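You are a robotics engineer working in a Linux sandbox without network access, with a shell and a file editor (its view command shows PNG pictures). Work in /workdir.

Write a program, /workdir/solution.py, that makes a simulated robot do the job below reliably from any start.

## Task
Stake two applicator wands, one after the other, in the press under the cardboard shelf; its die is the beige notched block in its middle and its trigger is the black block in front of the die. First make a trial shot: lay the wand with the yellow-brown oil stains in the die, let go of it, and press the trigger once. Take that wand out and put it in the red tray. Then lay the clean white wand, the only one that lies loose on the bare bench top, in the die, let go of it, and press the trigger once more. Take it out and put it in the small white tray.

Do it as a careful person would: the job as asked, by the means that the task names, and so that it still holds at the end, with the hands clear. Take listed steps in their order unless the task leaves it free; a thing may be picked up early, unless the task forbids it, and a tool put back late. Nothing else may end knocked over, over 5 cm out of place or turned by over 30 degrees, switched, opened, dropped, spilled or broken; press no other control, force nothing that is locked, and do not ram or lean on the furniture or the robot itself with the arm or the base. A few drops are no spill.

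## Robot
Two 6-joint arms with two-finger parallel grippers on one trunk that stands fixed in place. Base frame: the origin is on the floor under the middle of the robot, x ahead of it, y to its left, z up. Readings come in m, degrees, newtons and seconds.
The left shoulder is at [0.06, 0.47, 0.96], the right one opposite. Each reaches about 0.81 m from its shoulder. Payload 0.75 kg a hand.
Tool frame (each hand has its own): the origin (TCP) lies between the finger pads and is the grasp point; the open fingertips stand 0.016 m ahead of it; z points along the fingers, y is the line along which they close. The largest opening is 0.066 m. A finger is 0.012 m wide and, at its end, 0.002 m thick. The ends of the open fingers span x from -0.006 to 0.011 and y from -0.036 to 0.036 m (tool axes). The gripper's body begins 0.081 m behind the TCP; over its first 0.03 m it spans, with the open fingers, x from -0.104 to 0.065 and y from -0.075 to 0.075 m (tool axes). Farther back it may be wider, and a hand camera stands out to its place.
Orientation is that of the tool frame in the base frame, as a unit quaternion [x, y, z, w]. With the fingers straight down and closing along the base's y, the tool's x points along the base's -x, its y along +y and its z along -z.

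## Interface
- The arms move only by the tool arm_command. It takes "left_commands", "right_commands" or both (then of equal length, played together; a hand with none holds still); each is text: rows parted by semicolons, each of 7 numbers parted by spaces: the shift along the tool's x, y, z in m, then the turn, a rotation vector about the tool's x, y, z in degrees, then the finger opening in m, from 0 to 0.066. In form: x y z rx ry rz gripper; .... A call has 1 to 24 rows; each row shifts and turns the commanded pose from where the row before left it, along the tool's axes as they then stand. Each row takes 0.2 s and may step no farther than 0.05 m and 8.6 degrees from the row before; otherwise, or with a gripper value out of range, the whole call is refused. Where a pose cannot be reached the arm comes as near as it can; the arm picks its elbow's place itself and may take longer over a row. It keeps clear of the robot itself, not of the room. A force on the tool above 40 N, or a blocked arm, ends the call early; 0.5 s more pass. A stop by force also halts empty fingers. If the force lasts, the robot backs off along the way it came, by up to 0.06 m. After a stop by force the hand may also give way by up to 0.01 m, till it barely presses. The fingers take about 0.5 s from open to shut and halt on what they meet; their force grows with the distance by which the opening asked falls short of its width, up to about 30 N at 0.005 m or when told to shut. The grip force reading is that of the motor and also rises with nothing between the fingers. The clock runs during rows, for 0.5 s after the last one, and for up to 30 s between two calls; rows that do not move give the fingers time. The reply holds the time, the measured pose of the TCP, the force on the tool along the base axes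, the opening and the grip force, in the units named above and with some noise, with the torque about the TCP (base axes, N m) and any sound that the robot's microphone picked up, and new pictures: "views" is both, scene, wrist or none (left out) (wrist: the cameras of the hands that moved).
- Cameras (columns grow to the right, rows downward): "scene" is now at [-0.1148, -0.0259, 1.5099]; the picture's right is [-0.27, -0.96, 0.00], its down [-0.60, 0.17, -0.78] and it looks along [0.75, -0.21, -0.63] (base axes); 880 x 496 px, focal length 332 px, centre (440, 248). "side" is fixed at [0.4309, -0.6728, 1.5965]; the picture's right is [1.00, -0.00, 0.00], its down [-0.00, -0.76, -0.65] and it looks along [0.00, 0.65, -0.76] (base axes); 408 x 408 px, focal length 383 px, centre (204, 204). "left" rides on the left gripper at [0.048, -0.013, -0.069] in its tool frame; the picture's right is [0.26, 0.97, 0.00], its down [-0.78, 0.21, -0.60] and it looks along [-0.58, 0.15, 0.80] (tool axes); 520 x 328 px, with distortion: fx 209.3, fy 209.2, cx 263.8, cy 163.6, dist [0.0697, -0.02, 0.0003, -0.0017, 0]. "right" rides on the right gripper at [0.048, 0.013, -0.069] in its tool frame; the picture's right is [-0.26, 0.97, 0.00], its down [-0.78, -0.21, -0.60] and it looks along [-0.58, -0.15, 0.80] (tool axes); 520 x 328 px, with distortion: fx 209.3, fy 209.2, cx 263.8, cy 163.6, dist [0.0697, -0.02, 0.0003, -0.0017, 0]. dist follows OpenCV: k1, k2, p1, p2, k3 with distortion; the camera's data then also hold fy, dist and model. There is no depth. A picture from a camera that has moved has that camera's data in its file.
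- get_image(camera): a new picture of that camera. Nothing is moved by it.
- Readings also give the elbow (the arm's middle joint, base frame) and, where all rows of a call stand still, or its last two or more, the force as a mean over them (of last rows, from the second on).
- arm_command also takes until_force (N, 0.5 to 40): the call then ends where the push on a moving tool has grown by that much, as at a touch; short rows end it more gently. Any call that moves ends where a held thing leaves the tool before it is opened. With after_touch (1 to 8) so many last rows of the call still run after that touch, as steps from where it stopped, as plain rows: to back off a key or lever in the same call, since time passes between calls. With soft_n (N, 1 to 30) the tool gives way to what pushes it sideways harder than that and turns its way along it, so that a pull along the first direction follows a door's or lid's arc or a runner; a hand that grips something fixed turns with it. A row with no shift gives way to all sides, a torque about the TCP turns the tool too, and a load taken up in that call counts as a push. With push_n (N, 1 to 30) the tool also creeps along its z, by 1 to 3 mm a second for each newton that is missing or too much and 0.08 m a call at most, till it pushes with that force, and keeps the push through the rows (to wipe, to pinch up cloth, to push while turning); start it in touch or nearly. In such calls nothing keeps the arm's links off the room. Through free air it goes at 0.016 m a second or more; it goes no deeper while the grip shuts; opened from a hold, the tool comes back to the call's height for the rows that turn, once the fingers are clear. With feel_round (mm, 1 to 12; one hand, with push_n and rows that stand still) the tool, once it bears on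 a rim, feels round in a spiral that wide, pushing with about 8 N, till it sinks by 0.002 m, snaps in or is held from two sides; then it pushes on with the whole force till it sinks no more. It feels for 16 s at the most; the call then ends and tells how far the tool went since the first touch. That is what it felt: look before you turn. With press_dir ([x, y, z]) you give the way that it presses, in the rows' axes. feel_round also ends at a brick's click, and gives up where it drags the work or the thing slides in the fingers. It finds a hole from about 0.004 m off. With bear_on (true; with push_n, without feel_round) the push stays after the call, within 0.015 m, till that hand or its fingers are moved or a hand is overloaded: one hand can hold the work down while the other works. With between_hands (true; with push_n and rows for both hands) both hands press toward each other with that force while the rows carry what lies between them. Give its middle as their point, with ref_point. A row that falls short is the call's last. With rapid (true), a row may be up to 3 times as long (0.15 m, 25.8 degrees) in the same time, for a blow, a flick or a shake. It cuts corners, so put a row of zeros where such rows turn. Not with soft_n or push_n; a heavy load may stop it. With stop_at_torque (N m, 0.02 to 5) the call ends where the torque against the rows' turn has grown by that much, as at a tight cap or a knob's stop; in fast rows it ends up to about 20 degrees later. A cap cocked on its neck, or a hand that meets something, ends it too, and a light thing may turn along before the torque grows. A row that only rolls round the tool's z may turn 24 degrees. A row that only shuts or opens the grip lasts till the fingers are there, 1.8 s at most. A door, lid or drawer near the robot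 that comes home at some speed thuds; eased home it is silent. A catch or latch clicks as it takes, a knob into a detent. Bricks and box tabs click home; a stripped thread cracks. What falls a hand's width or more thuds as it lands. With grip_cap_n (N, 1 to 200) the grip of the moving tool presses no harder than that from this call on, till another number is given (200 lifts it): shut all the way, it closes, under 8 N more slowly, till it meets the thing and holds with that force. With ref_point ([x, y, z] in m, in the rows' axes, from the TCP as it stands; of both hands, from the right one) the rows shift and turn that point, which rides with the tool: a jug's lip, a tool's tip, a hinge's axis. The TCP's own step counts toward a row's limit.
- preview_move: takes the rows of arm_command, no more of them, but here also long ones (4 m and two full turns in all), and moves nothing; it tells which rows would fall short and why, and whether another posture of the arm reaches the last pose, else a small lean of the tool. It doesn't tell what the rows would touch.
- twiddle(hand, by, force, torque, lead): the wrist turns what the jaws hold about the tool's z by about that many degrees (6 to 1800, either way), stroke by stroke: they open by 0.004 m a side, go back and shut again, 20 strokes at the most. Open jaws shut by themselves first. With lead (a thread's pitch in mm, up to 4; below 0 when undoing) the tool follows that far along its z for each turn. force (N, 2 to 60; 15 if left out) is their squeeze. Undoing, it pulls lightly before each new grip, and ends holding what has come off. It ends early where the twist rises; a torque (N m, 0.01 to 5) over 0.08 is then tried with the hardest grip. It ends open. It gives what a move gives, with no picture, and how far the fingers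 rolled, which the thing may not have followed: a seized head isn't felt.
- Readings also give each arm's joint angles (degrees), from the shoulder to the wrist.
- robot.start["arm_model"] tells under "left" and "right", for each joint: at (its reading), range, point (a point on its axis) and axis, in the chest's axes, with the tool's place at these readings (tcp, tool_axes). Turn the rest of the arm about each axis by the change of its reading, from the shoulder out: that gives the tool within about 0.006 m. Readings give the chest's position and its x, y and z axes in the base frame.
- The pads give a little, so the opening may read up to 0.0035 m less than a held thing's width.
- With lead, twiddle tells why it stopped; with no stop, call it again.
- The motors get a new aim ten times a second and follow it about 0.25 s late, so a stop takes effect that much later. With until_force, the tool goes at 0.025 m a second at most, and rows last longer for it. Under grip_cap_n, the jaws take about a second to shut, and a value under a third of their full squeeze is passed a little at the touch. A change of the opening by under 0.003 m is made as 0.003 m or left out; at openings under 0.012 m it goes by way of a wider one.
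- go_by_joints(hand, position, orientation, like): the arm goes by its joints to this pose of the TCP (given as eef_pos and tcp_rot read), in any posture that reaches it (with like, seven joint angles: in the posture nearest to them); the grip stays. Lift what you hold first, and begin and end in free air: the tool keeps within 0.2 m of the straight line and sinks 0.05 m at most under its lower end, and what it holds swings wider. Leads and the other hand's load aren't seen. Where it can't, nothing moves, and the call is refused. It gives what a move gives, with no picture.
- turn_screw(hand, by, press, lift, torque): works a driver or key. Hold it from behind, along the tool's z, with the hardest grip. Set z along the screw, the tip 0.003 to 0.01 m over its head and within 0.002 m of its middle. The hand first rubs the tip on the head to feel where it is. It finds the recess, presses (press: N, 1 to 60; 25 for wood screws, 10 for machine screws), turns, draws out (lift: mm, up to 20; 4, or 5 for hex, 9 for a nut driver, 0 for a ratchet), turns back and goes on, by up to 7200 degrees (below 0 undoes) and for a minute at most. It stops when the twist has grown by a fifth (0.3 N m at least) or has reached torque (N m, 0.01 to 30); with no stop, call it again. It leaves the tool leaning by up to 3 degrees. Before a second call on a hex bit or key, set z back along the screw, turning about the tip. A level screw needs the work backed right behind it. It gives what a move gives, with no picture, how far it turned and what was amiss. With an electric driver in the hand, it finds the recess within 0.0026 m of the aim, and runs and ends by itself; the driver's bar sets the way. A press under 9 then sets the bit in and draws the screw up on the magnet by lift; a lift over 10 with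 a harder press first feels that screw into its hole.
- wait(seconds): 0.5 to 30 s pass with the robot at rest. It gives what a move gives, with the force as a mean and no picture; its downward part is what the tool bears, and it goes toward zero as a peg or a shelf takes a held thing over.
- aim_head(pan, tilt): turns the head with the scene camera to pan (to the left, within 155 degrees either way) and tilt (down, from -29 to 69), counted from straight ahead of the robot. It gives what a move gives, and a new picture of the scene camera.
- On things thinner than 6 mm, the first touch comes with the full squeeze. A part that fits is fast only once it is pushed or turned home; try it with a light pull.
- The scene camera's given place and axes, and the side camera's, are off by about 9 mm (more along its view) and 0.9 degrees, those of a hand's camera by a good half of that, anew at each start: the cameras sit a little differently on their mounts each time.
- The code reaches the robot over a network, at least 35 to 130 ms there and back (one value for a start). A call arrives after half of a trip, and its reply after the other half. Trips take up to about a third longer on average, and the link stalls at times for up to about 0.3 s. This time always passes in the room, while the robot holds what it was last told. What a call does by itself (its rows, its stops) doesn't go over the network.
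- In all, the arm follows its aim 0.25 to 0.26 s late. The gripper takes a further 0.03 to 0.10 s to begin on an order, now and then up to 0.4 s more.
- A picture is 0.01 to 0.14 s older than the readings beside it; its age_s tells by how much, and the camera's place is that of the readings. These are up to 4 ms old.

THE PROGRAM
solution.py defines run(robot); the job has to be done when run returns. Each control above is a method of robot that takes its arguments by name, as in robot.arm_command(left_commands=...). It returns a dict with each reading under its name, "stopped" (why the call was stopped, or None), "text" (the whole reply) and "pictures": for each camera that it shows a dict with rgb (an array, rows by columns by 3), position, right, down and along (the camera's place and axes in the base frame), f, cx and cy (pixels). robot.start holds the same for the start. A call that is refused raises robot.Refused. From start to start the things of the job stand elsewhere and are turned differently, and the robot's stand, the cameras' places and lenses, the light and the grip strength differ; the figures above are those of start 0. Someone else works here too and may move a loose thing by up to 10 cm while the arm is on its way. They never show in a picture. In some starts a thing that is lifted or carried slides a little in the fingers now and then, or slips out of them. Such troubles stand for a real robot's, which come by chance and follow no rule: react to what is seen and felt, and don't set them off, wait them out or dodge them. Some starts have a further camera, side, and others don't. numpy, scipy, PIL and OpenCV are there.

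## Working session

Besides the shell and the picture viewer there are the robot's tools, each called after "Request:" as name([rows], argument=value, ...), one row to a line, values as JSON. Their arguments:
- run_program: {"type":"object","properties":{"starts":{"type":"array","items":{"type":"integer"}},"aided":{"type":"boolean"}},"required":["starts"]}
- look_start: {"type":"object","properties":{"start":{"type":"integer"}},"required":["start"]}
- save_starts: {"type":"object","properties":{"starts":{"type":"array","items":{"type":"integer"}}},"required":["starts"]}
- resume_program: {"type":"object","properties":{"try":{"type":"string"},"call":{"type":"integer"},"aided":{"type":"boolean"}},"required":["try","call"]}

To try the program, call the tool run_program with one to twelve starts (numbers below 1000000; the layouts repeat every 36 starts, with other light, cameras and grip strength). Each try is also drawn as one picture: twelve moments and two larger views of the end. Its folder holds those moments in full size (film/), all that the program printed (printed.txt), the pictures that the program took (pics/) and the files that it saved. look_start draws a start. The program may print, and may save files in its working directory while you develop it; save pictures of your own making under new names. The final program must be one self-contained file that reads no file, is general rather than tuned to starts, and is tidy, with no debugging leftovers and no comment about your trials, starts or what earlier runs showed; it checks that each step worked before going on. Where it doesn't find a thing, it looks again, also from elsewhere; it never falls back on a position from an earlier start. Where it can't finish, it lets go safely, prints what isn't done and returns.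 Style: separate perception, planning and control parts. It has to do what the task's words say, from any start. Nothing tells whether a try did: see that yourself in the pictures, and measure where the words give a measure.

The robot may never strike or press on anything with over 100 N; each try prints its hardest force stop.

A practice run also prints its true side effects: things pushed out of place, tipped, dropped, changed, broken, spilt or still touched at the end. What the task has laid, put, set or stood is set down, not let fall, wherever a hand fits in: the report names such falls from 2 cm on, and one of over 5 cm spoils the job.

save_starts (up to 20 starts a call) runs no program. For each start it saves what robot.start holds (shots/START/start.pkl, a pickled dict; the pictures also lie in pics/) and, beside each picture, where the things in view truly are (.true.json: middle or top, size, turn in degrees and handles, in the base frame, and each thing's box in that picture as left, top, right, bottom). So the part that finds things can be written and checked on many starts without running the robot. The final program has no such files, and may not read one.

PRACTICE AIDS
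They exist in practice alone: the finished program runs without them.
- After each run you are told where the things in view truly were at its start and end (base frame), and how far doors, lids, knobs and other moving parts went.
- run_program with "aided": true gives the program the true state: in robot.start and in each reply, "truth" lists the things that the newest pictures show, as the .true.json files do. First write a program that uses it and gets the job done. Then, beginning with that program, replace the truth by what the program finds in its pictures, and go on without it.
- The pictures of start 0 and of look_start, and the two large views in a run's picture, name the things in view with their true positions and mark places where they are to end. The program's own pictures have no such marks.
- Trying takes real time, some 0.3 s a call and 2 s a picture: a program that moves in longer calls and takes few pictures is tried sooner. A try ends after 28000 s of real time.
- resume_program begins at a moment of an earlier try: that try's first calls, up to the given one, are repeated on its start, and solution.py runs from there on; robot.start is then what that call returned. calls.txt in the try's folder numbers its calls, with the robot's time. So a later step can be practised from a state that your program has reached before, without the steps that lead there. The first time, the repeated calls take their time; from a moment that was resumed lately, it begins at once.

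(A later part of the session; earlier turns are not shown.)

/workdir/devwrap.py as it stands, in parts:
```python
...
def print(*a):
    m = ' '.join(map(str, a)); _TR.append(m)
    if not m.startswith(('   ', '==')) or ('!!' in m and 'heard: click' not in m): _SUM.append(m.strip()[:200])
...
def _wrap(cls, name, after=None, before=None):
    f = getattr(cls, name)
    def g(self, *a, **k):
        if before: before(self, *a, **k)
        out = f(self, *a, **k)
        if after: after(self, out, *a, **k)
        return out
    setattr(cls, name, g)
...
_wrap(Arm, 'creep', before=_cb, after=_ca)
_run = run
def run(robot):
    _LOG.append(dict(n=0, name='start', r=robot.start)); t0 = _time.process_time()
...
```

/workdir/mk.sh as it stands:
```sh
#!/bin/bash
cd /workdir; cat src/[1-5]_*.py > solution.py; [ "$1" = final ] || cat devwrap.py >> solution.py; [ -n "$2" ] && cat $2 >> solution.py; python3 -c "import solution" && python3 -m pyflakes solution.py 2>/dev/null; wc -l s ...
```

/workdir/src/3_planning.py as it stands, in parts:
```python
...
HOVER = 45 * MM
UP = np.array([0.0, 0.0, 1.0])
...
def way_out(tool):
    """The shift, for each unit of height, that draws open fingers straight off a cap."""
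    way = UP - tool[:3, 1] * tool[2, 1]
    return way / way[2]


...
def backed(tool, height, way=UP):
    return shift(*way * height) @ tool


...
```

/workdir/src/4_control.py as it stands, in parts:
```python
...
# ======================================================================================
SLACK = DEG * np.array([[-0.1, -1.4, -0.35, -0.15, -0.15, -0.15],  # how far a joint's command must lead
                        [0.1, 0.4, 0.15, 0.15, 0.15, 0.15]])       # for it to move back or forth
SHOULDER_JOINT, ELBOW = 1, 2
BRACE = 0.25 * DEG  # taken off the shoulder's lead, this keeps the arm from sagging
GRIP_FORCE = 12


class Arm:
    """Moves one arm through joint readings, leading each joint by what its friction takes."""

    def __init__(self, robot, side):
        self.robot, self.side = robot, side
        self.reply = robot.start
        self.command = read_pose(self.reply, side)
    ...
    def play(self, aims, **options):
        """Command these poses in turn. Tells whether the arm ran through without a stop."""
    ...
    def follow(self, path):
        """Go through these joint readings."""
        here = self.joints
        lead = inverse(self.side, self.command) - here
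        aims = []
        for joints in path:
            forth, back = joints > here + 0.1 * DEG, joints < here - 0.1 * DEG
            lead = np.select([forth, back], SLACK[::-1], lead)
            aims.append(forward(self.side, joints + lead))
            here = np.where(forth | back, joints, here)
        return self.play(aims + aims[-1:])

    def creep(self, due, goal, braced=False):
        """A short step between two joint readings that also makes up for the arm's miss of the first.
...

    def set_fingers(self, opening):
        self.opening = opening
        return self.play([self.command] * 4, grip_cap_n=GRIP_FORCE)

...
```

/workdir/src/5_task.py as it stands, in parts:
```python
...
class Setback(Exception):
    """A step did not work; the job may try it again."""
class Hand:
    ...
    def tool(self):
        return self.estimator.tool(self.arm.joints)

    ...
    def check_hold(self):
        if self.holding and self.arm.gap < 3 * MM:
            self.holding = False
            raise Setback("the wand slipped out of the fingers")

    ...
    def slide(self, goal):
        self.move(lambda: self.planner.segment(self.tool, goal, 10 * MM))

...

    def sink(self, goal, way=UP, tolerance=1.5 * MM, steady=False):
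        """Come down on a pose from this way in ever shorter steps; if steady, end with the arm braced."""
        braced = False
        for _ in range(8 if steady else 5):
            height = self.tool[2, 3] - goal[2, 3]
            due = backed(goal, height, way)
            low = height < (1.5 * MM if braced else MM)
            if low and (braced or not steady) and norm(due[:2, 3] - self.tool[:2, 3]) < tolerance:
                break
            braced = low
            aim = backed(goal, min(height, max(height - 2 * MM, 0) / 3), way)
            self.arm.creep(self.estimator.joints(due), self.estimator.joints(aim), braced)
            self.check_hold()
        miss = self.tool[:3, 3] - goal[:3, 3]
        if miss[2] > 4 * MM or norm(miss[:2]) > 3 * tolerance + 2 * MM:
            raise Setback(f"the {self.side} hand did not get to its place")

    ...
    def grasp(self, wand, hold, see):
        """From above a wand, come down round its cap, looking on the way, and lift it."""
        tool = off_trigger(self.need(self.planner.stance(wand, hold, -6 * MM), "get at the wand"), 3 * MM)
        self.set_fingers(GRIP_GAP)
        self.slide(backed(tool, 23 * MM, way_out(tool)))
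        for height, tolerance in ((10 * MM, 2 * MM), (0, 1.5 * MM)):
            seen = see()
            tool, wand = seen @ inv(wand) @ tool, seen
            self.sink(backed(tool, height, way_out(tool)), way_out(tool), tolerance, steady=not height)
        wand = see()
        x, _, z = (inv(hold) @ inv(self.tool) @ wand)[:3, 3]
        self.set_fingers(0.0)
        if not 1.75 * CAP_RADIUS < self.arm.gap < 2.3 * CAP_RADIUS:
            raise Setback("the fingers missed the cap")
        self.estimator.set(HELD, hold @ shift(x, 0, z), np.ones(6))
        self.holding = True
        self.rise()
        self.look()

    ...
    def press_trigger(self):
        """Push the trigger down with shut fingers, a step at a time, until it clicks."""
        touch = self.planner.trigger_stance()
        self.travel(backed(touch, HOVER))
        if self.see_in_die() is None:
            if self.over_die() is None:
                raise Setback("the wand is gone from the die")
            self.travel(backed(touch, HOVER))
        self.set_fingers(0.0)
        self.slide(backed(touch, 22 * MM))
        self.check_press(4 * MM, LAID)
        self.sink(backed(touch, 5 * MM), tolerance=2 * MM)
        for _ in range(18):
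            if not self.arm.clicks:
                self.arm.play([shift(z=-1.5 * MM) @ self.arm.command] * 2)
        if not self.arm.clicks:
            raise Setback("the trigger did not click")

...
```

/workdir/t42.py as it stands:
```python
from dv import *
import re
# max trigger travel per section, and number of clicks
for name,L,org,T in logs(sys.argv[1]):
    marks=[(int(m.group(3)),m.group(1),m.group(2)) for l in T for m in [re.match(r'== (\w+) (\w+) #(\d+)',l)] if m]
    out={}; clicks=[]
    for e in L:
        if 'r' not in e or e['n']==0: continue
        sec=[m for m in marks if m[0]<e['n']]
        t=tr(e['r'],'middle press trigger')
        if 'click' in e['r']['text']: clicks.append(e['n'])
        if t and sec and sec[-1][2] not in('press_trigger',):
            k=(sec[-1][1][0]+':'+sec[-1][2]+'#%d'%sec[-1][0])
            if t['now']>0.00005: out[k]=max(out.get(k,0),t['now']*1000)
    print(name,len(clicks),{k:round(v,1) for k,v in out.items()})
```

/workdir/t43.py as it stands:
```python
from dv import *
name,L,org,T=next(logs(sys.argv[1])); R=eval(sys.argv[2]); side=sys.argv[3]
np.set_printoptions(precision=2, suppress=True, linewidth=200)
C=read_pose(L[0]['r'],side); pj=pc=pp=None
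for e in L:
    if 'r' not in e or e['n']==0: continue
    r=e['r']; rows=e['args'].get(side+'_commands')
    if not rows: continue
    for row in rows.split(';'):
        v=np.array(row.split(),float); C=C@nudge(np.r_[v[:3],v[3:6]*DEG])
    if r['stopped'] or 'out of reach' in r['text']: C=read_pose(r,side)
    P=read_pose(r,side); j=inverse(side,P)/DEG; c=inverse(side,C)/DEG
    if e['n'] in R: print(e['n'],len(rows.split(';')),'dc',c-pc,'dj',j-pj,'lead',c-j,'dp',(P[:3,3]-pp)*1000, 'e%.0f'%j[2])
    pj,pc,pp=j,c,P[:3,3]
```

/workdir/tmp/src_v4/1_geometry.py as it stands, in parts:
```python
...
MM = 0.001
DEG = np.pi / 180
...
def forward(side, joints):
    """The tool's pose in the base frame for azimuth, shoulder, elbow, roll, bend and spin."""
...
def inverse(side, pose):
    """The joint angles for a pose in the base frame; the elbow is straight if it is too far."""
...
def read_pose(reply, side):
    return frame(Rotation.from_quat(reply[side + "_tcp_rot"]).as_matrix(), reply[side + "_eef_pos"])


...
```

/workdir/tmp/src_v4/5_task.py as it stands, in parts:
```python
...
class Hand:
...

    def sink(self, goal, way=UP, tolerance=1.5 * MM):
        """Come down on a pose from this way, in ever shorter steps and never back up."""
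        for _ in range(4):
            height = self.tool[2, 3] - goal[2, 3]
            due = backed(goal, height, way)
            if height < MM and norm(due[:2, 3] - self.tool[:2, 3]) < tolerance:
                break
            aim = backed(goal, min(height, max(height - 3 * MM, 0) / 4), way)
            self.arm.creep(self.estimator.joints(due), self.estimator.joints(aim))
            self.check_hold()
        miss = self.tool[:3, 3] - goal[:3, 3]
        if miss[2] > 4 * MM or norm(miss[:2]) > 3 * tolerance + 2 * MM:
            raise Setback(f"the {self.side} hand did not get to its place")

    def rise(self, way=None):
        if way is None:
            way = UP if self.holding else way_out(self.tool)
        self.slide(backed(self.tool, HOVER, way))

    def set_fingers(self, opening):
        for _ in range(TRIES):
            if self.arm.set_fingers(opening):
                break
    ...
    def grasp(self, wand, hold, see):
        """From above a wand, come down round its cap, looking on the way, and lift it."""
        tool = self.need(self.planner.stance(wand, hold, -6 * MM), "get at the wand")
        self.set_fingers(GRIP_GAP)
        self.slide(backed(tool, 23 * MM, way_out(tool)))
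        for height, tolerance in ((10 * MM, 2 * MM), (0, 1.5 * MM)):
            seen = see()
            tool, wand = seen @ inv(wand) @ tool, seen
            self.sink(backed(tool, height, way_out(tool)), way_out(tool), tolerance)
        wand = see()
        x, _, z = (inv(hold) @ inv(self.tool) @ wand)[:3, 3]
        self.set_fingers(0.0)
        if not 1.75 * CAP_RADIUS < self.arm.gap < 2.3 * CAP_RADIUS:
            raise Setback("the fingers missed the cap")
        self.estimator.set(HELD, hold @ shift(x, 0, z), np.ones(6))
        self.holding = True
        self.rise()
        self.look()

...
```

```bash
cd /workdir && cp -r src src_bak_w8 && python3 - <<'EOF'
import re
p='src/4_control.py'; s=open(p).read()
s=s.replace('''SLACK = DEG * np.array([[-0.1, -1.4, -0.35, -0.15, -0.15, -0.15],  # how far a joint's command must lead
                        [0.1, 0.4, 0.15, 0.15, 0.15, 0.15]])       # for it to move back or forth
SHOULDER_JOINT, ELBOW = 1, 2
BRACE = 0.25 * DEG  # taken off the shoulder's lead, this keeps the arm from sagging
GRIP_FORCE = 12

''','''SHOULDER_JOINT, ELBOW = 1, 2
BRACE = 0.25 * DEG  # taken off the shoulder's lead, this keeps the arm from sagging
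GRIP_FORCE = 12


def slack(joints):
    """How far each joint's command must lead for it to move forth, and for it to move back."""
    lifting = -2.95 + 0.0145 * joints[ELBOW] / DEG  # a straighter arm weighs more on the shoulder
    return DEG * np.array([[0.1, 0.4, 0.15, 0.15, 0.15, 0.15], [-0.1, lifting, -0.35, -0.15, -0.15, -0.15]])

''')
s=s.replace("lead = np.select([forth, back], SLACK[::-1], lead)","lead = np.select([forth, back], slack(joints), lead)")
s=s.replace('''    def set_fingers(self, opening):''','''    def lift_off(self, height):
        """Raise the hand by the shoulder alone. With its slack taken up, the hand cannot dip as it sets off."""
        joints, command = self.joints, inverse(self.side, self.command)
        goal = forward(self.side, joints)[2, 3] + height
        command[SHOULDER_JOINT] = min(command[SHOULDER_JOINT], (joints + slack(joints)[1])[SHOULDER_JOINT])
        for _ in range(10):
            self.play([forward(self.side, command)] * 3)
            if read_pose(self.reply, self.side)[2, 3] > goal:
                break
            command[SHOULDER_JOINT] -= 0.3 * DEG

    def set_fingers(self, opening):''')
open(p,'w').write(s)
p='src/5_task.py'; s=open(p).read()
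a=s.index("    def sink(self"); b=s.index("    def set_fingers(self")
s=s[:a]+'''    def sink(self, goal, way=UP, tolerance=1.5 * MM):
        """Come down on a pose from this way in ever shorter steps, growing more lenient if it takes long."""
        for grace in MM * np.array([0, 0, 0, 0.3, 0.6, 0.9, 1.2]):
            height = self.tool[2, 3] - goal[2, 3]
            due, low = backed(goal, height, way), height < MM + grace
            if low and norm(due[:2, 3] - self.tool[:2, 3]) < tolerance + grace:
                break
            aim = backed(goal, min(height, max(height - 2 * MM, 0) / 3), way)
            self.arm.creep(self.estimator.joints(due), self.estimator.joints(aim), braced=low)
            self.check_hold()
        miss = self.tool[:3, 3] - goal[:3, 3]
        if miss[2] > 4 * MM or norm(miss[:2]) > 3 * tolerance + 2 * MM:
            raise Setback(f"the {self.side} hand did not get to its place")

    def rise(self, way=None):
        if way is None:
            way = UP if self.holding else way_out(self.tool)
        goal = backed(self.tool, HOVER, way)
        self.arm.lift_off(1.5 * MM)
        self.slide(goal)

'''+s[b:]
s=s.replace("way_out(tool), tolerance, steady=not height)\n        wand = see()\n","way_out(tool), tolerance)\n        with contextlib.suppress(Setback):  # the fingers may hide too much of it by now\n            wand = see()\n")
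s=s.replace('''        if not self.arm.clicks:
            raise Setback("the trigger did not click")''','''        self.arm.lift_off(8 * MM)
        if not self.arm.clicks:
            raise Setback("the trigger did not click")''')
open(p,'w').write(s)
s=open('devwrap.py').read()
s=s.replace("_run = run\n","""_wrap(Arm, 'lift_off', before=lambda a, h: _S.__setitem__('lo', (_S['hands'][a.side].tool[:3, 3], _S['n'])), after=lambda a, o, h: print('   #%d lift_off(%d) got %s e%.0f' % (_S['n'], _S['n'] - _S['lo'][1], (_S['hands'][a.side].tool[:3, 3] - _S['lo'][0]) * 1000, a.joints[2] / DEG)))
_run = run
""")
open('devwrap.py','w').write(s)
EOF
./mk.sh; diff src_bak_w8/5_task.py src/5_task.py | head -70
```

```text
1599 solution.py
79,82c79,81
<     def sink(self, goal, way=UP, tolerance=1.5 * MM, steady=False):
<         """Come down on a pose from this way in ever shorter steps; if steady, end with the arm braced."""
<         braced = False
<         for _ in range(8 if steady else 5):
---
>     def sink(self, goal, way=UP, tolerance=1.5 * MM):
>         """Come down on a pose from this way in ever shorter steps, growing more lenient if it takes long."""
>         for grace in MM * np.array([0, 0, 0, 0.3, 0.6, 0.9, 1.2]):
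84,86c83,84
<             due = backed(goal, height, way)
<             low = height < (1.5 * MM if braced else MM)
<             if low and (braced or not steady) and norm(due[:2, 3] - self.tool[:2, 3]) < tolerance:
---
>             due, low = backed(goal, height, way), height < MM + grace
>             if low and norm(due[:2, 3] - self.tool[:2, 3]) < tolerance + grace:
88d85
<             braced = low
90c87
<             self.arm.creep(self.estimator.joints(due), self.estimator.joints(aim), braced)
---
>             self.arm.creep(self.estimator.joints(due), self.estimator.joints(aim), braced=low)
99c96,98
<         self.slide(backed(self.tool, HOVER, way))
---
>         goal = backed(self.tool, HOVER, way)
>         self.arm.lift_off(1.5 * MM)
>         self.slide(goal)
217,218c216,218
<             self.sink(backed(tool, height, way_out(tool)), way_out(tool), tolerance, steady=not height)
<         wand = see()
---
>             self.sink(backed(tool, height, way_out(tool)), way_out(tool), tolerance)
>         with contextlib.suppress(Setback):  # the fingers may hide too much of it by now
>             wand = see()
303a304
>         self.arm.lift_off(8 * MM)
```

Request:
run_program(starts=[20011,49,47,69], aided=true)

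```text
start 20011: the program ran to its end; ended at 500 s after 271 calls; force stops 0; side effects: none; picture: runs/025_start20011/film.png
truly, at the start (base frame, m): oil-stained wand middle [0.515, -0.397, 0.759], turned 0.0 degrees; middle press die top [0.535, -0.093, 0.787], turned -90.0 degrees; middle press trigger middle [0.524, -0.105, 0.785], slid to -0.0 (shut 0.0, open 0.003); reject tray middle [0.644, -0.401, 0.767], turned 146.0 degrees; applicator wand middle [0.545, 0.216, 0.759], turned -71.0 degrees; weighing tray middle [0.65, 0.285, 0.76], turned 0.0 degrees; staking pin middle [0.561, -0.172, 0.796], slid to -0.0 (shut 0.0, open 0.006); flocked tip middle [0.511, 0.205, 0.759], turned -71.0 degrees; masking tape roll middle [0.654, 0.158, 0.803], turned -20.0 degrees; wide tape roll middle [0.653, 0.156, 0.772], turned -70.0 degrees; wand stem middle [0.746, 0.069, 0.905], turned 128.0 degrees; square bottle cap middle [0.535, 0.327, 0.763], turned -42.0 degrees; wand stem middle [0.758, 0.019, 0.905], turned 118.0 degrees; wand stem middle [0.744, 0.045, 0.905], turned -72.0 degrees; wand stem middle [0.746, -0.048, 0.905], turned 146.0 degrees
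truly, at the end (base frame, m): oil-stained wand middle [0.656, -0.42, 0.763], turned 175.0 degrees; middle press die top [0.535, -0.093, 0.787], turned -90.0 degrees; middle press trigger middle [0.524, -0.105, 0.785], slid to -0.0 (shut 0.0, open 0.003); reject tray middle [0.644, -0.401, 0.767], turned 146.0 degrees; applicator wand middle [0.632, 0.294, 0.763], turned 96.0 degrees; weighing tray middle [0.651, 0.284, 0.76], turned 0.0 degrees; square bottle cap middle [0.535, 0.327, 0.763], turned -42.0 degrees; masking tape roll middle [0.654, 0.158, 0.803], turned -20.0 degrees; wide tape roll middle [0.653, 0.156, 0.772], turned -70.0 degrees; staking pin middle [0.561, -0.039, 0.796], slid to -0.0 (shut 0.0, open 0.006); flocked tip middle [0.667, 0.298, 0.763], turned 97.0 degrees; wand stem middle [0.746, 0.069, 0.905], turned 128.0 degrees; fan head middle [0.592, 0.522, 0.878], turned to -0.0 degrees (shut 0.0, open 45.0); fan rotor middle [0.592, 0.528, 0.88], turned to 0.0 degrees (shut 0.0, open 360.0); tissue pack middle [0.667, 0.402, 0.767], turned -8.0 degrees; wand stem middle [0.744, 0.045, 0.905], turned -72.0 degrees
truly, parts that move: middle press trigger slides from 0 (shut) to 3 (open) mm: -0 at the start, -0 to 2.1 on the way, -0 at the end; staking pin slides from 0 (shut) to 6 (open) mm: -0 at the start, -0 to 4.9 on the way, -0 at the end; fan head turns from 0 (shut) to 45 (open) degrees: -0 at the start, -0 to -0 on the way, -0 at the end; fan rotor turns from 0 (shut) to 360 (open) degrees: 0 at the start, 0 to 0 on the way, 0 at the end; middle press air lever turns from 90 (shut) to 0 (open) degrees: 0 at the start, 0 to 0 on the way, 0 at the end; fan switch slides from 0 (shut) to 12 (open) mm: 0 at the start, 0 to 0 on the way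, 0 at the end
die#78 [ 1  1 46] t90 | die#80 [ 1  1 46] t90 | CLICK#91 | die#101 [ 1  0 46] t90 | tray#134 [ 121 -327   13] t90 | die#215 [ 1 -2 46] t90 | die#218 [ 1 -2 46] t90 | CLICK#228 | die#239 [ 1 -2 46] t90 | tray#270 [ 97 387  13] t90 | both wands are staked and in their trays | calls 271 cpu 50

start 49: the program ran to its end; ended at 495 s after 277 calls; force stops 0; side effects: none; picture: runs/025_start49/film.png
truly, at the start (base frame, m): oil-stained wand middle [0.515, -0.397, 0.759], turned 0.0 degrees; middle press die top [0.535, -0.093, 0.787], turned -90.0 degrees; middle press trigger middle [0.524, -0.105, 0.785], slid to -0.0 (shut 0.0, open 0.003); reject tray middle [0.627, -0.394, 0.767], turned -1.0 degrees; applicator wand middle [0.545, 0.216, 0.759], turned -71.0 degrees; weighing tray middle [0.65, 0.285, 0.76], turned 0.0 degrees; staking pin middle [0.561, -0.172, 0.796], slid to -0.0 (shut 0.0, open 0.006); flocked tip middle [0.511, 0.205, 0.759], turned -71.0 degrees
truly, at the end (base frame, m): oil-stained wand middle [0.611, -0.403, 0.762], turned 95.0 degrees; middle press die top [0.535, -0.093, 0.787], turned -90.0 degrees; middle press trigger middle [0.524, -0.105, 0.785], slid to -0.0 (shut 0.0, open 0.003); reject tray middle [0.627, -0.394, 0.767], turned -1.0 degrees; applicator wand middle [0.635, 0.283, 0.763], turned 83.0 degrees; weighing tray middle [0.65, 0.285, 0.76], turned 0.0 degrees; square bottle cap middle [0.535, 0.327, 0.763], turned -42.0 degrees; masking tape roll middle [0.654, 0.158, 0.803], turned -20.0 degrees; wide tape roll middle [0.653, 0.156, 0.772], turned -70.0 degrees; staking pin middle [0.561, -0.039, 0.796], slid to -0.0 (shut 0.0, open 0.006); flocked tip middle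 [0.669, 0.278, 0.763], turned 83.0 degrees; wand stem middle [0.746, 0.069, 0.905], turned 128.0 degrees; fan head middle [0.592, 0.522, 0.878], turned to -0.0 degrees (shut 0.0, open 45.0); fan rotor middle [0.592, 0.528, 0.88], turned to 0.0 degrees (shut 0.0, open 360.0); wand stem middle [0.744, 0.045, 0.905], turned -72.0 degrees; tissue pack middle [0.667, 0.402, 0.767], turned -8.0 degrees
truly, parts that move: middle press trigger slides from 0 (shut) to 3 (open) mm: -0 at the start, -0 to 1.9 on the way, -0 at the end; staking pin slides from 0 (shut) to 6 (open) mm: -0 at the start, -0 to 4.9 on the way, -0 at the end; fan head turns from 0 (shut) to 45 (open) degrees: -0 at the start, -0 to -0 on the way, -0 at the end; fan rotor turns from 0 (shut) to 360 (open) degrees: 0 at the start, 0 to 0 on the way, 0 at the end; middle press air lever turns from 90 (shut) to 0 (open) degrees: 0 at the start, 0 to 0 on the way, 0 at the end; fan switch slides from 0 (shut) to 12 (open) mm: 0 at the start, 0 to 0 on the way, 0 at the end
die#88 [ 2 -2 46] t90 | die#90 [ 2 -2 46] t90 | CLICK#101 | die#111 [ 2  1 46] t90 | tray#143 [  76 -310   12] t96 | die#220 [ 1  0 46] t90 | die#223 [ 1  0 46] t90 | CLICK#233 | die#246 [ 1 -1 46] t90 | tray#276 [100 376  13] t90 | both wands are staked and in their trays | calls 277 cpu 45

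start 47: the program ran to its end; ended at 490 s after 278 calls; force stops 0; side effects: none; picture: runs/025_start47/film.png
truly, at the start (base frame, m): oil-stained wand middle [0.515, -0.397, 0.759], turned 0.0 degrees; middle press die top [0.535, -0.093, 0.787], turned -90.0 degrees; middle press trigger middle [0.524, -0.105, 0.785], slid to -0.0 (shut 0.0, open 0.003); reject tray middle [0.612, -0.439, 0.767], turned 84.0 degrees; applicator wand middle [0.545, 0.216, 0.759], turned -71.0 degrees; weighing tray middle [0.65, 0.285, 0.76], turned 0.0 degrees; staking pin middle [0.561, -0.172, 0.796], slid to -0.0 (shut 0.0, open 0.006); flocked tip middle [0.511, 0.205, 0.759], turned -71.0 degrees; masking tape roll middle [0.654, 0.158, 0.803], turned -20.0 degrees; square bottle cap middle [0.535, 0.327, 0.763], turned -42.0 degrees; wide tape roll middle [0.653, 0.156, 0.772], turned -70.0 degrees; wand stem middle [0.746, 0.069, 0.905], turned 128.0 degrees; wand stem middle [0.746, -0.048, 0.905], turned 146.0 degrees; wand stem middle [0.758, 0.019, 0.905], turned 118.0 degrees; wand stem middle [0.744, 0.045, 0.905], turned -72.0 degrees; wand stem middle [0.771, -0.049, 0.905], turned 178.0 degrees
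truly, at the end (base frame, m): oil-stained wand middle [0.664, -0.481, 0.763], turned 55.0 degrees; middle press die top [0.535, -0.093, 0.787], turned -90.0 degrees; middle press trigger middle [0.524, -0.105, 0.785], slid to -0.0 (shut 0.0, open 0.003); reject tray middle [0.672, -0.467, 0.767], turned 84.0 degrees; applicator wand middle [0.633, 0.292, 0.763], turned 92.0 degrees; weighing tray middle [0.65, 0.285, 0.76], turned 0.0 degrees; square bottle cap middle [0.535, 0.327, 0.763], turned -42.0 degrees; masking tape roll middle [0.654, 0.158, 0.803], turned -20.0 degrees; wide tape roll middle [0.653, 0.156, 0.772], turned -70.0 degrees; staking pin middle [0.561, -0.039, 0.796], slid to -0.0 (shut 0.0, open 0.006); flocked tip middle [0.668, 0.293, 0.763], turned 92.0 degrees; wand stem middle [0.746, 0.069, 0.905], turned 128.0 degrees; fan head middle [0.592, 0.522, 0.878], turned to -0.0 degrees (shut 0.0, open 45.0); wand stem middle [0.744, 0.045, 0.905], turned -72.0 degrees; tissue pack middle [0.667, 0.402, 0.767], turned -8.0 degrees; wand stem middle [0.758, 0.019, 0.905], turned 118.0 degrees
truly, parts that move: middle press trigger slides from 0 (shut) to 3 (open) mm: -0 at the start, -0 to 2.1 on the way, -0 at the end; staking pin slides from 0 (shut) to 6 (open) mm: -0 at the start, -0 to 4.9 on the way, -0 at the end; fan head turns from 0 (shut) to 45 (open) degrees: -0 at the start, -0 to -0 on the way, -0 at the end; fan rotor turns from 0 (shut) to 360 (open) degrees: 0 at the start, 0 to 0 on the way, 0 at the end; middle press air lever turns from 90 (shut) to 0 (open) degrees: 0 at the start, 0 to 0 on the way, 0 at the end; stapler arm turns from 0 (shut) to 9 (open) degrees: -0 at the start, -0 to -0 on the way, -0 at the end;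 fan switch slides from 0 (shut) to 12 (open) mm: 0 at the start, 0 to 0 on the way, 0 at the end
die#88 [ 1 -1 46] t90 | die#90 [ 1 -1 46] t90 | CLICK#102 | die#113 [ 1  0 46] t90 | tray#145 [ 129 -388   13] t90 | die#222 [ 1 -1 46] t90 | die#225 [ 1 -1 46] t90 | CLICK#236 | die#249 [ 1  0 46] t90 | tray#277 [ 98 385  13] t90 | both wands are staked and in their trays | calls 278 cpu 51

start 69: the program ran to its end; ended at 518 s after 276 calls; force stops 0; side effects: none; picture: runs/025_start69/film.png
truly, at the start (base frame, m): oil-stained wand middle [0.465, -0.247, 0.759], turned 0.0 degrees; middle press die top [0.485, 0.057, 0.787], turned -90.0 degrees; middle press trigger middle [0.474, 0.045, 0.785], slid to -0.0 (shut 0.0, open 0.003); reject tray middle [0.625, -0.29, 0.767], turned -167.0 degrees; applicator wand middle [0.494, 0.366, 0.759], turned -71.0 degrees; weighing tray middle [0.6, 0.435, 0.76], turned 0.0 degrees; staking pin middle [0.511, 0.111, 0.796], slid to -0.0 (shut 0.0, open 0.006); staking pin middle [0.511, -0.022, 0.796], slid to -0.0 (shut 0.0, open 0.006); flocked tip middle [0.461, 0.355, 0.759], turned -71.0 degrees; wand stem middle [0.696, 0.219, 0.905], turned 128.0 degrees; wand stem middle [0.708, 0.17, 0.905], turned 118.0 degrees; wand stem middle [0.696, 0.102, 0.905], turned 146.0 degrees; masking tape roll middle [0.604, 0.308, 0.803], turned -20.0 degrees; wand stem middle [0.694, 0.195, 0.905], turned -72.0 degrees; wide tape roll middle [0.603, 0.306, 0.772], turned -70.0 degrees
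truly, at the end (base frame, m): oil-stained wand middle [0.629, -0.3, 0.763], turned 94.0 degrees; middle press die top [0.485, 0.057, 0.787], turned -90.0 degrees; middle press trigger middle [0.474, 0.045, 0.785], slid to -0.0 (shut 0.0, open 0.003); reject tray middle [0.625, -0.29, 0.767], turned -167.0 degrees; applicator wand middle [0.59, 0.427, 0.762], turned -117.0 degrees; weighing tray middle [0.6, 0.435, 0.76], turned 0.0 degrees; square bottle cap middle [0.485, 0.477, 0.763], turned -42.0 degrees; masking tape roll middle [0.604, 0.308, 0.803], turned -20.0 degrees; wide tape roll middle [0.603, 0.306, 0.772], turned -70.0 degrees; staking pin middle [0.511, 0.111, 0.796], slid to -0.0 (shut 0.0, open 0.006); flocked tip middle [0.625, 0.421, 0.758], turned -121.0 degrees; wand stem middle [0.696, 0.219, 0.905], turned 128.0 degrees; fan head middle [0.542, 0.672, 0.878], turned to -0.0 degrees (shut 0.0, open 45.0); fan rotor middle [0.542, 0.678, 0.88], turned to 0.0 degrees (shut 0.0, open 360.0); tissue pack middle [0.617, 0.552, 0.767], turned -8.0 degrees; wand stem middle [0.694, 0.195, 0.905], turned -72.0 degrees
truly, parts that move: middle press trigger slides from 0 (shut) to 3 (open) mm: -0 at the start, -0 to 2 on the way, -0 at the end; staking pin slides from 0 (shut) to 6 (open) mm: -0 at the start, -0 to 4.9 on the way, -0 at the end; fan head turns from 0 (shut) to 45 (open) degrees: -0 at the start, -0 to -0 on the way, -0 at the end; fan rotor turns from 0 (shut) to 360 (open) degrees: 0 at the start, 0 to 0 on the way, 0 at the end; middle press air lever turns from 90 (shut) to 0 (open) degrees: 0 at the start, 0 to 0 on the way, 0 at the end; fan switch slides from 0 (shut) to 12 (open) mm: 0 at the start, 0 to 0 on the way, 0 at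 the end
die#77 [ 2  2 46] t90 | die#79 [ 2  2 46] t90 | CLICK#92 | die#102 [ 2  1 46] t90 | tray#131 [ 144 -357   13] t90 | die#213 [ 1 -1 46] t90 | die#216 [ 1 -1 46] t90 | CLICK#229 | die#239 [ 1  0 46] t90 | tray#275 [105 370  12] t96 | both wands are staked and in their trays | calls 276 cpu 52
```

```bash
cd /workdir && python3 t42.py "025_*"; grep -h "lift_off" runs/025_*/trace.txt | awk '{$1="";print}' | head -60 | paste - - | cut -c1-120; cat t34.py; python3 t34.py "025_*" | head -20
```

```text
025_start20011 2 {'r:take_from_die#101': 0.1, 'l:take_from_die#239': 0.3}
025_start47 2 {'r:take_from_die#113': 0.1}
025_start49 2 {}
025_start69 2 {}
 lift_off(2) got [0.7 0.6 2.2] e79	 lift_off(2) got [0.2 0.6 2.4] e94
 lift_off(1) got [0.9 0.3 2. ] e114	 lift_off(1) got [0.9 0.5 1.6] e66
 lift_off(4) got [1.8 2.3 8.4] e72	 lift_off(2) got [0.4 1.1 4. ] e72
 lift_off(1) got [-0.6 0. 2. ] e67	 lift_off(2) got [1.2 0.3 2.9] e27
 lift_off(1) got [1.4 0.3 2.5] e67	 lift_off(3) got [ 1.6 -0.2 4. ] e57
 lift_off(1) got [ 1.4 -0.7 3.6] e85	 lift_off(1) got [ 3.1 -1.2 7. ] e30
 lift_off(5) got [ 3. 1.8 11. ] e71	 lift_off(1) got [0.4 0.1 1.8] e71
 lift_off(1) got [ 1.3 -1.1 6.4] e29	 lift_off(2) got [1.2 0.7 1.9] e79
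 lift_off(3) got [1.4 0.3 3.5] e77	 lift_off(3) got [0.3 0.7 1.9] e88
 lift_off(3) got [ 3.4 -0.1 2.9] e106	 lift_off(2) got [-0.3 0.3 1.7] e67
 lift_off(5) got [1.9 1.7 9.7] e71	 lift_off(2) got [-0.4 0. 2.1] e71
 lift_off(3) got [ 0.3 -0.3 2.8] e66	 lift_off(1) got [ 1.1 -0.1 3.4] e51
 lift_off(2) got [-0.3 -0.8 2.5] e67	 lift_off(2) got [ 0.6 -0.5 3.8] e50
 lift_off(1) got [ 0.5 -0.5 2.4] e98	 lift_off(1) got [ 1.5 -0.2 2.2] e29
 lift_off(6) got [ 2.7 2.8 10.9] e71	 lift_off(2) got [0.5 1.2 3.7] e71
 lift_off(1) got [ 0.6 -0.8 5. ] e29	 lift_off(1) got [ 2. -0.3 3.1] e80
 lift_off(3) got [-0.4 -0.4 4.6] e76	 lift_off(3) got [ 0.5 -1.5 2.1] e90
 lift_off(3) got [ 1.5 -0.4 2.8] e113	 lift_off(2) got [1.2 1.2 4.9] e63
 lift_off(4) got [1.3 2.2 8.5] e71	 lift_off(2) got [0.5 0.4 2.5] e71
 lift_off(2) got [0.4 1.1 2.2] e65	 lift_off(2) got [1.4 0.8 1.8] e83
 lift_off(2) got [ 1.7 -1.4 5.5] e67	 lift_off(2) got [ 1.4 -1.2 4.3] e52
 lift_off(1) got [ 1.7 -1.4 2.2] e98	 lift_off(2) got [ 1.5 -0.7 6. ] e27
 lift_off(5) got [ 3.3 2. 10.9] e71	 lift_off(3) got [0.8 0.9 5.6] e71
 lift_off(2) got [ 0.2 -0.6 1.8] e29	 lift_off(2) got [1.9 0.6 3.2] e81
 lift_off(1) got [ 0.2 -0.1 1.6] e71	 lift_off(2) got [0.4 1.5 2.1] e88
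 lift_off(2) got [0.8 0.6 2.4] e106	 lift_off(2) got [ 0.7 -0.4 2.2] e36
 lift_off(4) got [ 2.4 2.2 11.2] e37	 lift_off(2) got [0.3 1.6 4.7] e37
 lift_off(2) got [ 0. -0.4 4.5] e40	 lift_off(1) got [2. 0.4 2.2] e81
 lift_off(3) got [ 0.5 -0. 2.1] e97	 lift_off(3) got [ 0.5 -0.8 2.3] e86
 lift_off(2) got [ 1.9 -0.9 1.7] e115	 lift_off(2) got [ 1.3 -2.3 4.3] e61
from dv import *
for name,L,org,T in logs(sys.argv[1]):
    last={}
    for e in L:
        for t in e.get('r',{}).get('truth',[]) or []:
            if 'wand' in t['name'] or 'sheet' in t['name'] or 'trigger' in t['name'] or 'flocked' in t['name'] or 'pin' in t['name']: continue
            c=(np.array(t.get('centre',t.get('top')))-org)*1000
            if t['name'] in last and norm(c-last[t['name']][1])>1.2: print(name,t['name'],'#%d..%d'%(last[t['name']][0],e['n']),last[t['name']][1].round(),c.round())
            last[t['name']]=(e['n'],c)
025_start20011 weighing tray #261..262 [115. 378.  10.] [116. 377.  10.]
025_start47 reject tray #45..46 [  77. -346.   17.] [ 137. -374.   17.]
```

```bash
cd /workdir && sed -n 1,200p runs/025_start47/trace.txt | grep -v creep | cut -c1-190 | sed -n 8,75p; python3 t43.py 025_start20011 "range(255,266)" left | cut -c1-200
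```

```text
   #11 travel(1) ([  40. -390.  200.] y-15 p38 r0) err [-2.2  2.2 -1.6] rot 0.9 e93
   #12 tray q1.00 ([  77.9 -346.1   -0.1] h83.8 d-0.0)
   #12 tray q1.00 ([  78.4 -344.5   -0.1] h83.9 d-0.1)
   #12 tray q1.00 ([  78.  -346.    -0.1] h-96.1 d0.0)
   #12 tray q0.52 ([  52.1 -362.1    0.9] h-6.3 d-0.0)
   #12 tray q1.00 ([  77.9 -346.1   -0.1] h83.8 d-0.0)
== right find_wand #12
   #13 travel(1) ([ -40. -310.  130.] y-5 p35 r0) err [2.1 1.7 2.1] rot 0.7 e112
   #14 lying q0.88 ([ -18.2 -287.8    8.7] h-89.9 d2.5) true [ -20 -304    9] err [ 1.8 -0.3 -1. ] tilt 90 intool [-57.  -21.1 111.3]
   looks_like True True
== right take_loose #14
   #15 travel(1) ([ -33.7 -282.6   63. ] y-90 p10 r16) err [0.7 1.8 1. ] rot 0.6 e95
   #16 lying q0.93 ([ -17.9 -287.4    8.1] h-90.1 d0.2) true [ -20 -304    9] err [ 2.1  0.1 -0.9] tilt 90 intool [-3.2  1.3 58.6]
   #17 travel(1) ([ -18.2 -282.6   65.2] y-90 p10 r0) err [0.1 3.6 0.7] rot 0.8 e77
   #18 lying q0.88 ([ -18.5 -286.4    7.8] h-90.0 d0.9) true [ -20 -304    9] err [ 1.5  1.1 -1.5] tilt 90 intool [-2.2  1.1 58.9]
   #18 lying q0.89 ([ -17.9 -286.4    9. ] h-90.1 d0.0) true [ -20 -304    9] err [ 2.1  1.1 -0. ] tilt 90 intool [-2.1  1.1 58.7]
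   #20 slide(1) ([ -17.9 -281.1   43.2] y-90 p10 r-0) err [2.2 2.2 1.9] rot 0.8 e77
   #21 lying q0.74 ([ -18.  -286.7    9. ] h-90.1 d0.0) true [ -20 -304    9] err [ 1.9  0.8 -0. ] tilt 90 intool [ 2.   2.4 36.2]
   #23 sink(2) ([ -18.  -281.5   30.2] y-90 p10 r-0) err [-2.  -0.2 -0.5] rot 1.0 e77
   #24 lying q0.71 ([ -18.3 -287.     9. ] h-90.1 d0.0) true [ -20 -304    9] err [ 1.6  0.5 -0. ] tilt 90 intool [ 1.7 -2.1 20.8]
   #28 sink(4) ([ -18.3 -281.7   20.2] y-90 p10 r-0) err [-0.2 -1.3  0.6] rot 0.9 e77
   #29 lying q0.62 ([ -18.3 -287.     9. ] h-90.1 d0.0) true [ -20 -304    9] err [ 1.6  0.5 -0. ] tilt 90 intool [ 1.8 -0.6 12.1]
   #30 fingers -> 17.4 force 9.1
   #33 lift_off(3) got [1.4 0.3 3.5] e77
   #34 slide(1) ([ -19.6 -283.2   65.3] y-90 p10 r-1) err [0.2 1.7 0.6] rot 0.5 e76
   #35 held q0.58 ([ -19.6 -284.9   55.3] h-89.7 d6.9) true [ -21 -302   54] err [ 1.5  0.7 -0.7] tilt 95 intool [ 1.4  0.3 11.5]
   #35 held q0.37 ([ -19.4 -285.    54.8] h-89.9 d0.4) true [ -21 -302   54] err [1.7 0.5 0.7] tilt 95 intool [ 1.4  0.  12. ]
== right put_down #35
   #36 travel(1) ([  -8.4 -433.1   68.1] y-30 p10 r0) err [2.7 4.1 0.5] rot 0.7 e87
   #37 slide(1) ([  -8.4 -433.1   38.1] y-30 p10 r0) err [1.1 4.4 0.2] rot 0.9 e88
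   #39 sink(2) ([  -8.4 -433.1   23.1] y-30 p10 r0) err [-1.9 -0.1 -0.7] rot 0.7 e88
== right release #39
   #43 lift_off(3) got [0.3 0.7 1.9] e88
   #44 slide(1) ([  -9.3 -433.8   67.5] y-30 p10 r-1) err [-0.4  2.8 -2.6] rot 0.8 e87
== right take_loose #45
   #46 travel(1) ([ -22.2 -443.3   60.2] y-30 p40 r16) err [-0.2  3.9 -3. ] rot 0.9 e116
   #47 lying q0.87 ([  -5.7 -436.5    9.2] h-30.9 d5.0) true [   5 -444    8] err [ 3.4 -1.  -0.2] tilt 96 intool [-20.9   3.1  46.4]
   #48 travel(1) ([  -9.3 -421.    61.1] y-30 p40 r-12) err [ 1.   2.4 -0.5] rot 0.7 e105
   #49 lying q0.93 ([  -7.3 -436.4    9.3] h-31.0 d6.2) true [   5 -444    8] err [ 1.7 -0.9 -0.5] tilt 96 intool [-27.1   4.9  47.1]
   #49 lying q0.91 ([  -7.1 -436.4   10.1] h-31.1 d6.3) true [   5 -444    8] err [ 2.  -0.9  0.3] tilt 96 intool [-27.    4.9  46.9]
   #51 slide(1) ([ -14.  -432.3   42.3] y-31 p34 r-0) err [ 1.8  3.  -1.3] rot 0.5 e106
   #52 lying q0.83 ([  -7.4 -436.    10.1] h-30.9 d6.2) true [   5 -444    8] err [ 1.7 -0.4  0.3] tilt 96 intool [-9.2  3.6 30. ]
   #56 sink(4) ([ -14.3 -431.8   29.3] y-31 p34 r0) err [-0.8 -0.9 -1. ] rot 1.0 e106
   #57 lying q0.86 ([  -7.7 -435.9   10.1] h-30.9 d6.2) true [   5 -444    8] err [ 1.4 -0.4  0.4] tilt 96 intool [-2.9 -1.3 19.3]
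   #59 sink(2) ([ -14.7 -431.8   19.4] y-31 p34 r0) err [-0.4  0.8 -1.5] rot 0.9 e106
   #60 lying q0.88 ([  -7.9 -436.    10.1] h-30.8 d6.2) true [   5 -444    8] err [ 1.2 -0.4  0.4] tilt 96 intool [ 3.3  0.5 11. ]
   #61 fingers -> 17.5 force 9.7
   #64 lift_off(3) got [ 3.4 -0.1  2.9] e106
   #65 slide(1) ([ -16.2 -431.3   61.6] y-31 p33 r-0) err [ 0.   3.8 -3.2] rot 0.9 e106
   #66 held q0.73 ([  -7.9 -432.4   52.4] h-31.6 d2.3) true [   4 -440   50] err [ 2.1 -1.   1.7] tilt 97 intool [ 4.4 -0.  10.6]
   #66 held q0.58 ([  -8.  -432.2   51.4] h-30.4 d7.8) true [   4 -440   50] err [ 2.1 -0.5 -0.9] tilt 97 intool [ 3.8 -0.1 11.4]
== right lay_in_die #66
   #68 travel(2) ([-35.1  -0.1 105. ] y-0 p35 r-0) err [1.5 1.6 2.9] rot 0.3 e68
   #69 held q0.68 ([-24.5   1.2 103.4] h-0.8 d0.3) true [ -9   2 100] err [ 1.  -1.   3.3] tilt 93 intool [4.9 0.2 8.9]
   #69 held q0.60 ([-23.9   1.6 100.8] h-0.2 d4.7) true [ -9   2 100] err [ 1.5 -0.5 -0.5] tilt 93 intool [ 3.8 -0.2 11.3]
   #69 press q0.67 tool ([-33.8   1.7 107.8] y-1 p35 r-0)
   #70 slide(1) ([-29.3  -0.2  82. ] y-0 p35 r-0) err [ 0.  -0.3 -0.9] rot 0.4 e68
   #71 held q0.76 ([-19.2  -0.5  74.1] h-0.4 d3.6) true [-4 -1 74] err [ 1.3  0.4 -0.9] tilt 93 intool [ 3.9 -0.1 11.4]
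   #71 held q0.81 ([-19.2  -0.4  74. ] h-0.3 d4.7) true [-4 -1 74] err [ 1.2  0.5 -1.3] tilt 93 intool [ 3.9 -0.2 11.5]
   #71 press q0.67 tool ([-29.   -0.5  81.1] y-0 p35 r-0)
   #74 sink(3) ([-26.4  -0.1  70.1] y-0 p35 r-0) err [1.  0.  0.7] rot 0.2 e68
   #75 held q0.80 ([-15.6   0.3  63.5] h-0.1 d3.6) true [ 0  0 63] err [ 0.9  0.3 -0.6] tilt 94 intool [ 3.8 -0.2 11.6]
   #75 held q0.81 ([-15.5   0.3  63.6] h-0.0 d4.8) true [ 0  0 63] err [ 0.9  0.3 -0.8] tilt 94 intool [ 3.8 -0.2 11.5]
   #75 press q0.68 tool ([-25.3   0.2  70.9] y-0 p35 r0)
   #78 sink(3) ([-23.9  -0.2  60.1] y-0 p35 r-0) err [ 0.6 -0.3  1.1] rot 0.2 e67
   #79 held q0.88 ([-14.   -0.5  55.8] h-0.3 d0.5) true [ 2  0 53] err [ 0.5 -0.6  2.7] tilt 94 intool [4.5 0.1 9.6]
   #79 held q0.87 ([-13.5  -0.1  53.9] h0.1 d5.1) true [ 2  0 53] err [ 1.  -0.1 -0.5] tilt 94 intool [ 3.9 -0.3 11.5]
   #79 press q0.66 tool ([-23.2  -0.4  61.4] y0 p35 r0)
255 22 dc [ 24.57 -58.05  78.8   22.46   9.54  -9.37] dj [ 24.34 -59.84  80.11  22.79   8.29 -10.15] lead [-0.23 -0.91 -0.29  0.32  1.18  0.23] dp [-75.1 451.4  86.6] e109
256 1 dc [0. 0. 0. 0. 0. 0.] dj [ 0.07 -0.09  0.04 -0.03 -0.01  0.1 ] lead [-0.3  -0.82 -0.33  0.36  1.19  0.13] dp [-0.1  0.5  0.3] e109
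257 9 dc [  7.63  32.53 -20.89  -6.05 -28.46  31.6 ] dj [  7.41  30.99 -20.56  -7.42 -27.71  33.05] lead [-0.09  0.71 -0.65  1.72  0.44 -1.33] dp [ 132.6  -65.4 -121.4] e89
258 1 dc [0. 0. 0. 0. 0. 0.] dj [ 0.05  0.03 -0.05 -0.29 -0.09  0.29] lead [-0.14  0.69 -0.61  2.01  0.53 -1.61] dp [ 0.3 -0.1  0. ] e89
259 5 dc [ 1.21  6.45 -5.18  1.44 -1.48 -0.67] dj [ 1.09  6.7  -5.48  1.68 -1.37 -0.85] lead [-0.01  0.43 -0.31  1.78  0.42 -1.43] dp [ 22.5   1.1 -30.3] e83
260 3 dc [ 0.21  2.38 -2.18  1.35  0.44 -0.78] dj [ 0.22  2.08 -1.75  1.79  0.06 -1.53] lead [-0.02  0.73 -0.74  1.33  0.8  -0.68] dp [ 6.4  1.6 -9.7] e81
261 3 dc [ 0.1   0.97 -0.91  0.19 -0.02  0.2 ] dj [-0.    1.1  -1.46 -0.49  0.83  0.92] lead [ 0.08  0.61 -0.19  2.01 -0.04 -1.4 ] dp [ 3.8 -0.1 -3.8] e80
262 3 dc [ 0.1   0.29 -0.38 -1.59  0.25  1.54] dj [ 0.22  0.32 -0.57 -2.25  0.05  2.26] lead [-0.04  0.57 -0.    2.67  0.15 -2.12] dp [ 1.4 -0.2 -1.1] e79
263 4 dc [0. 0. 0. 0. 0. 0.] dj [ 0.04  0.04  0.    0.45 -0.05 -0.25] lead [-0.08  0.54 -0.01  2.22  0.21 -1.87] dp [ 0.4  0.6 -0.1] e79
264 3 dc [ 0.   -2.34  0.    0.   -0.   -0.  ] dj [ 0.06 -0.06  0.06 -0.15 -0.05  0.3 ] lead [-0.14 -1.73 -0.06  2.37  0.26 -2.17] dp [0.  0.4 0.3] e79
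265 3 dc [ 0.  -0.3  0.   0.  -0.  -0. ] dj [-0.05 -0.05 -0.16  0.82  0.24 -0.82] lead [-0.09 -1.98  0.09  1.55  0.01 -1.35] dp [1.1 0.3 1.5] e79
```

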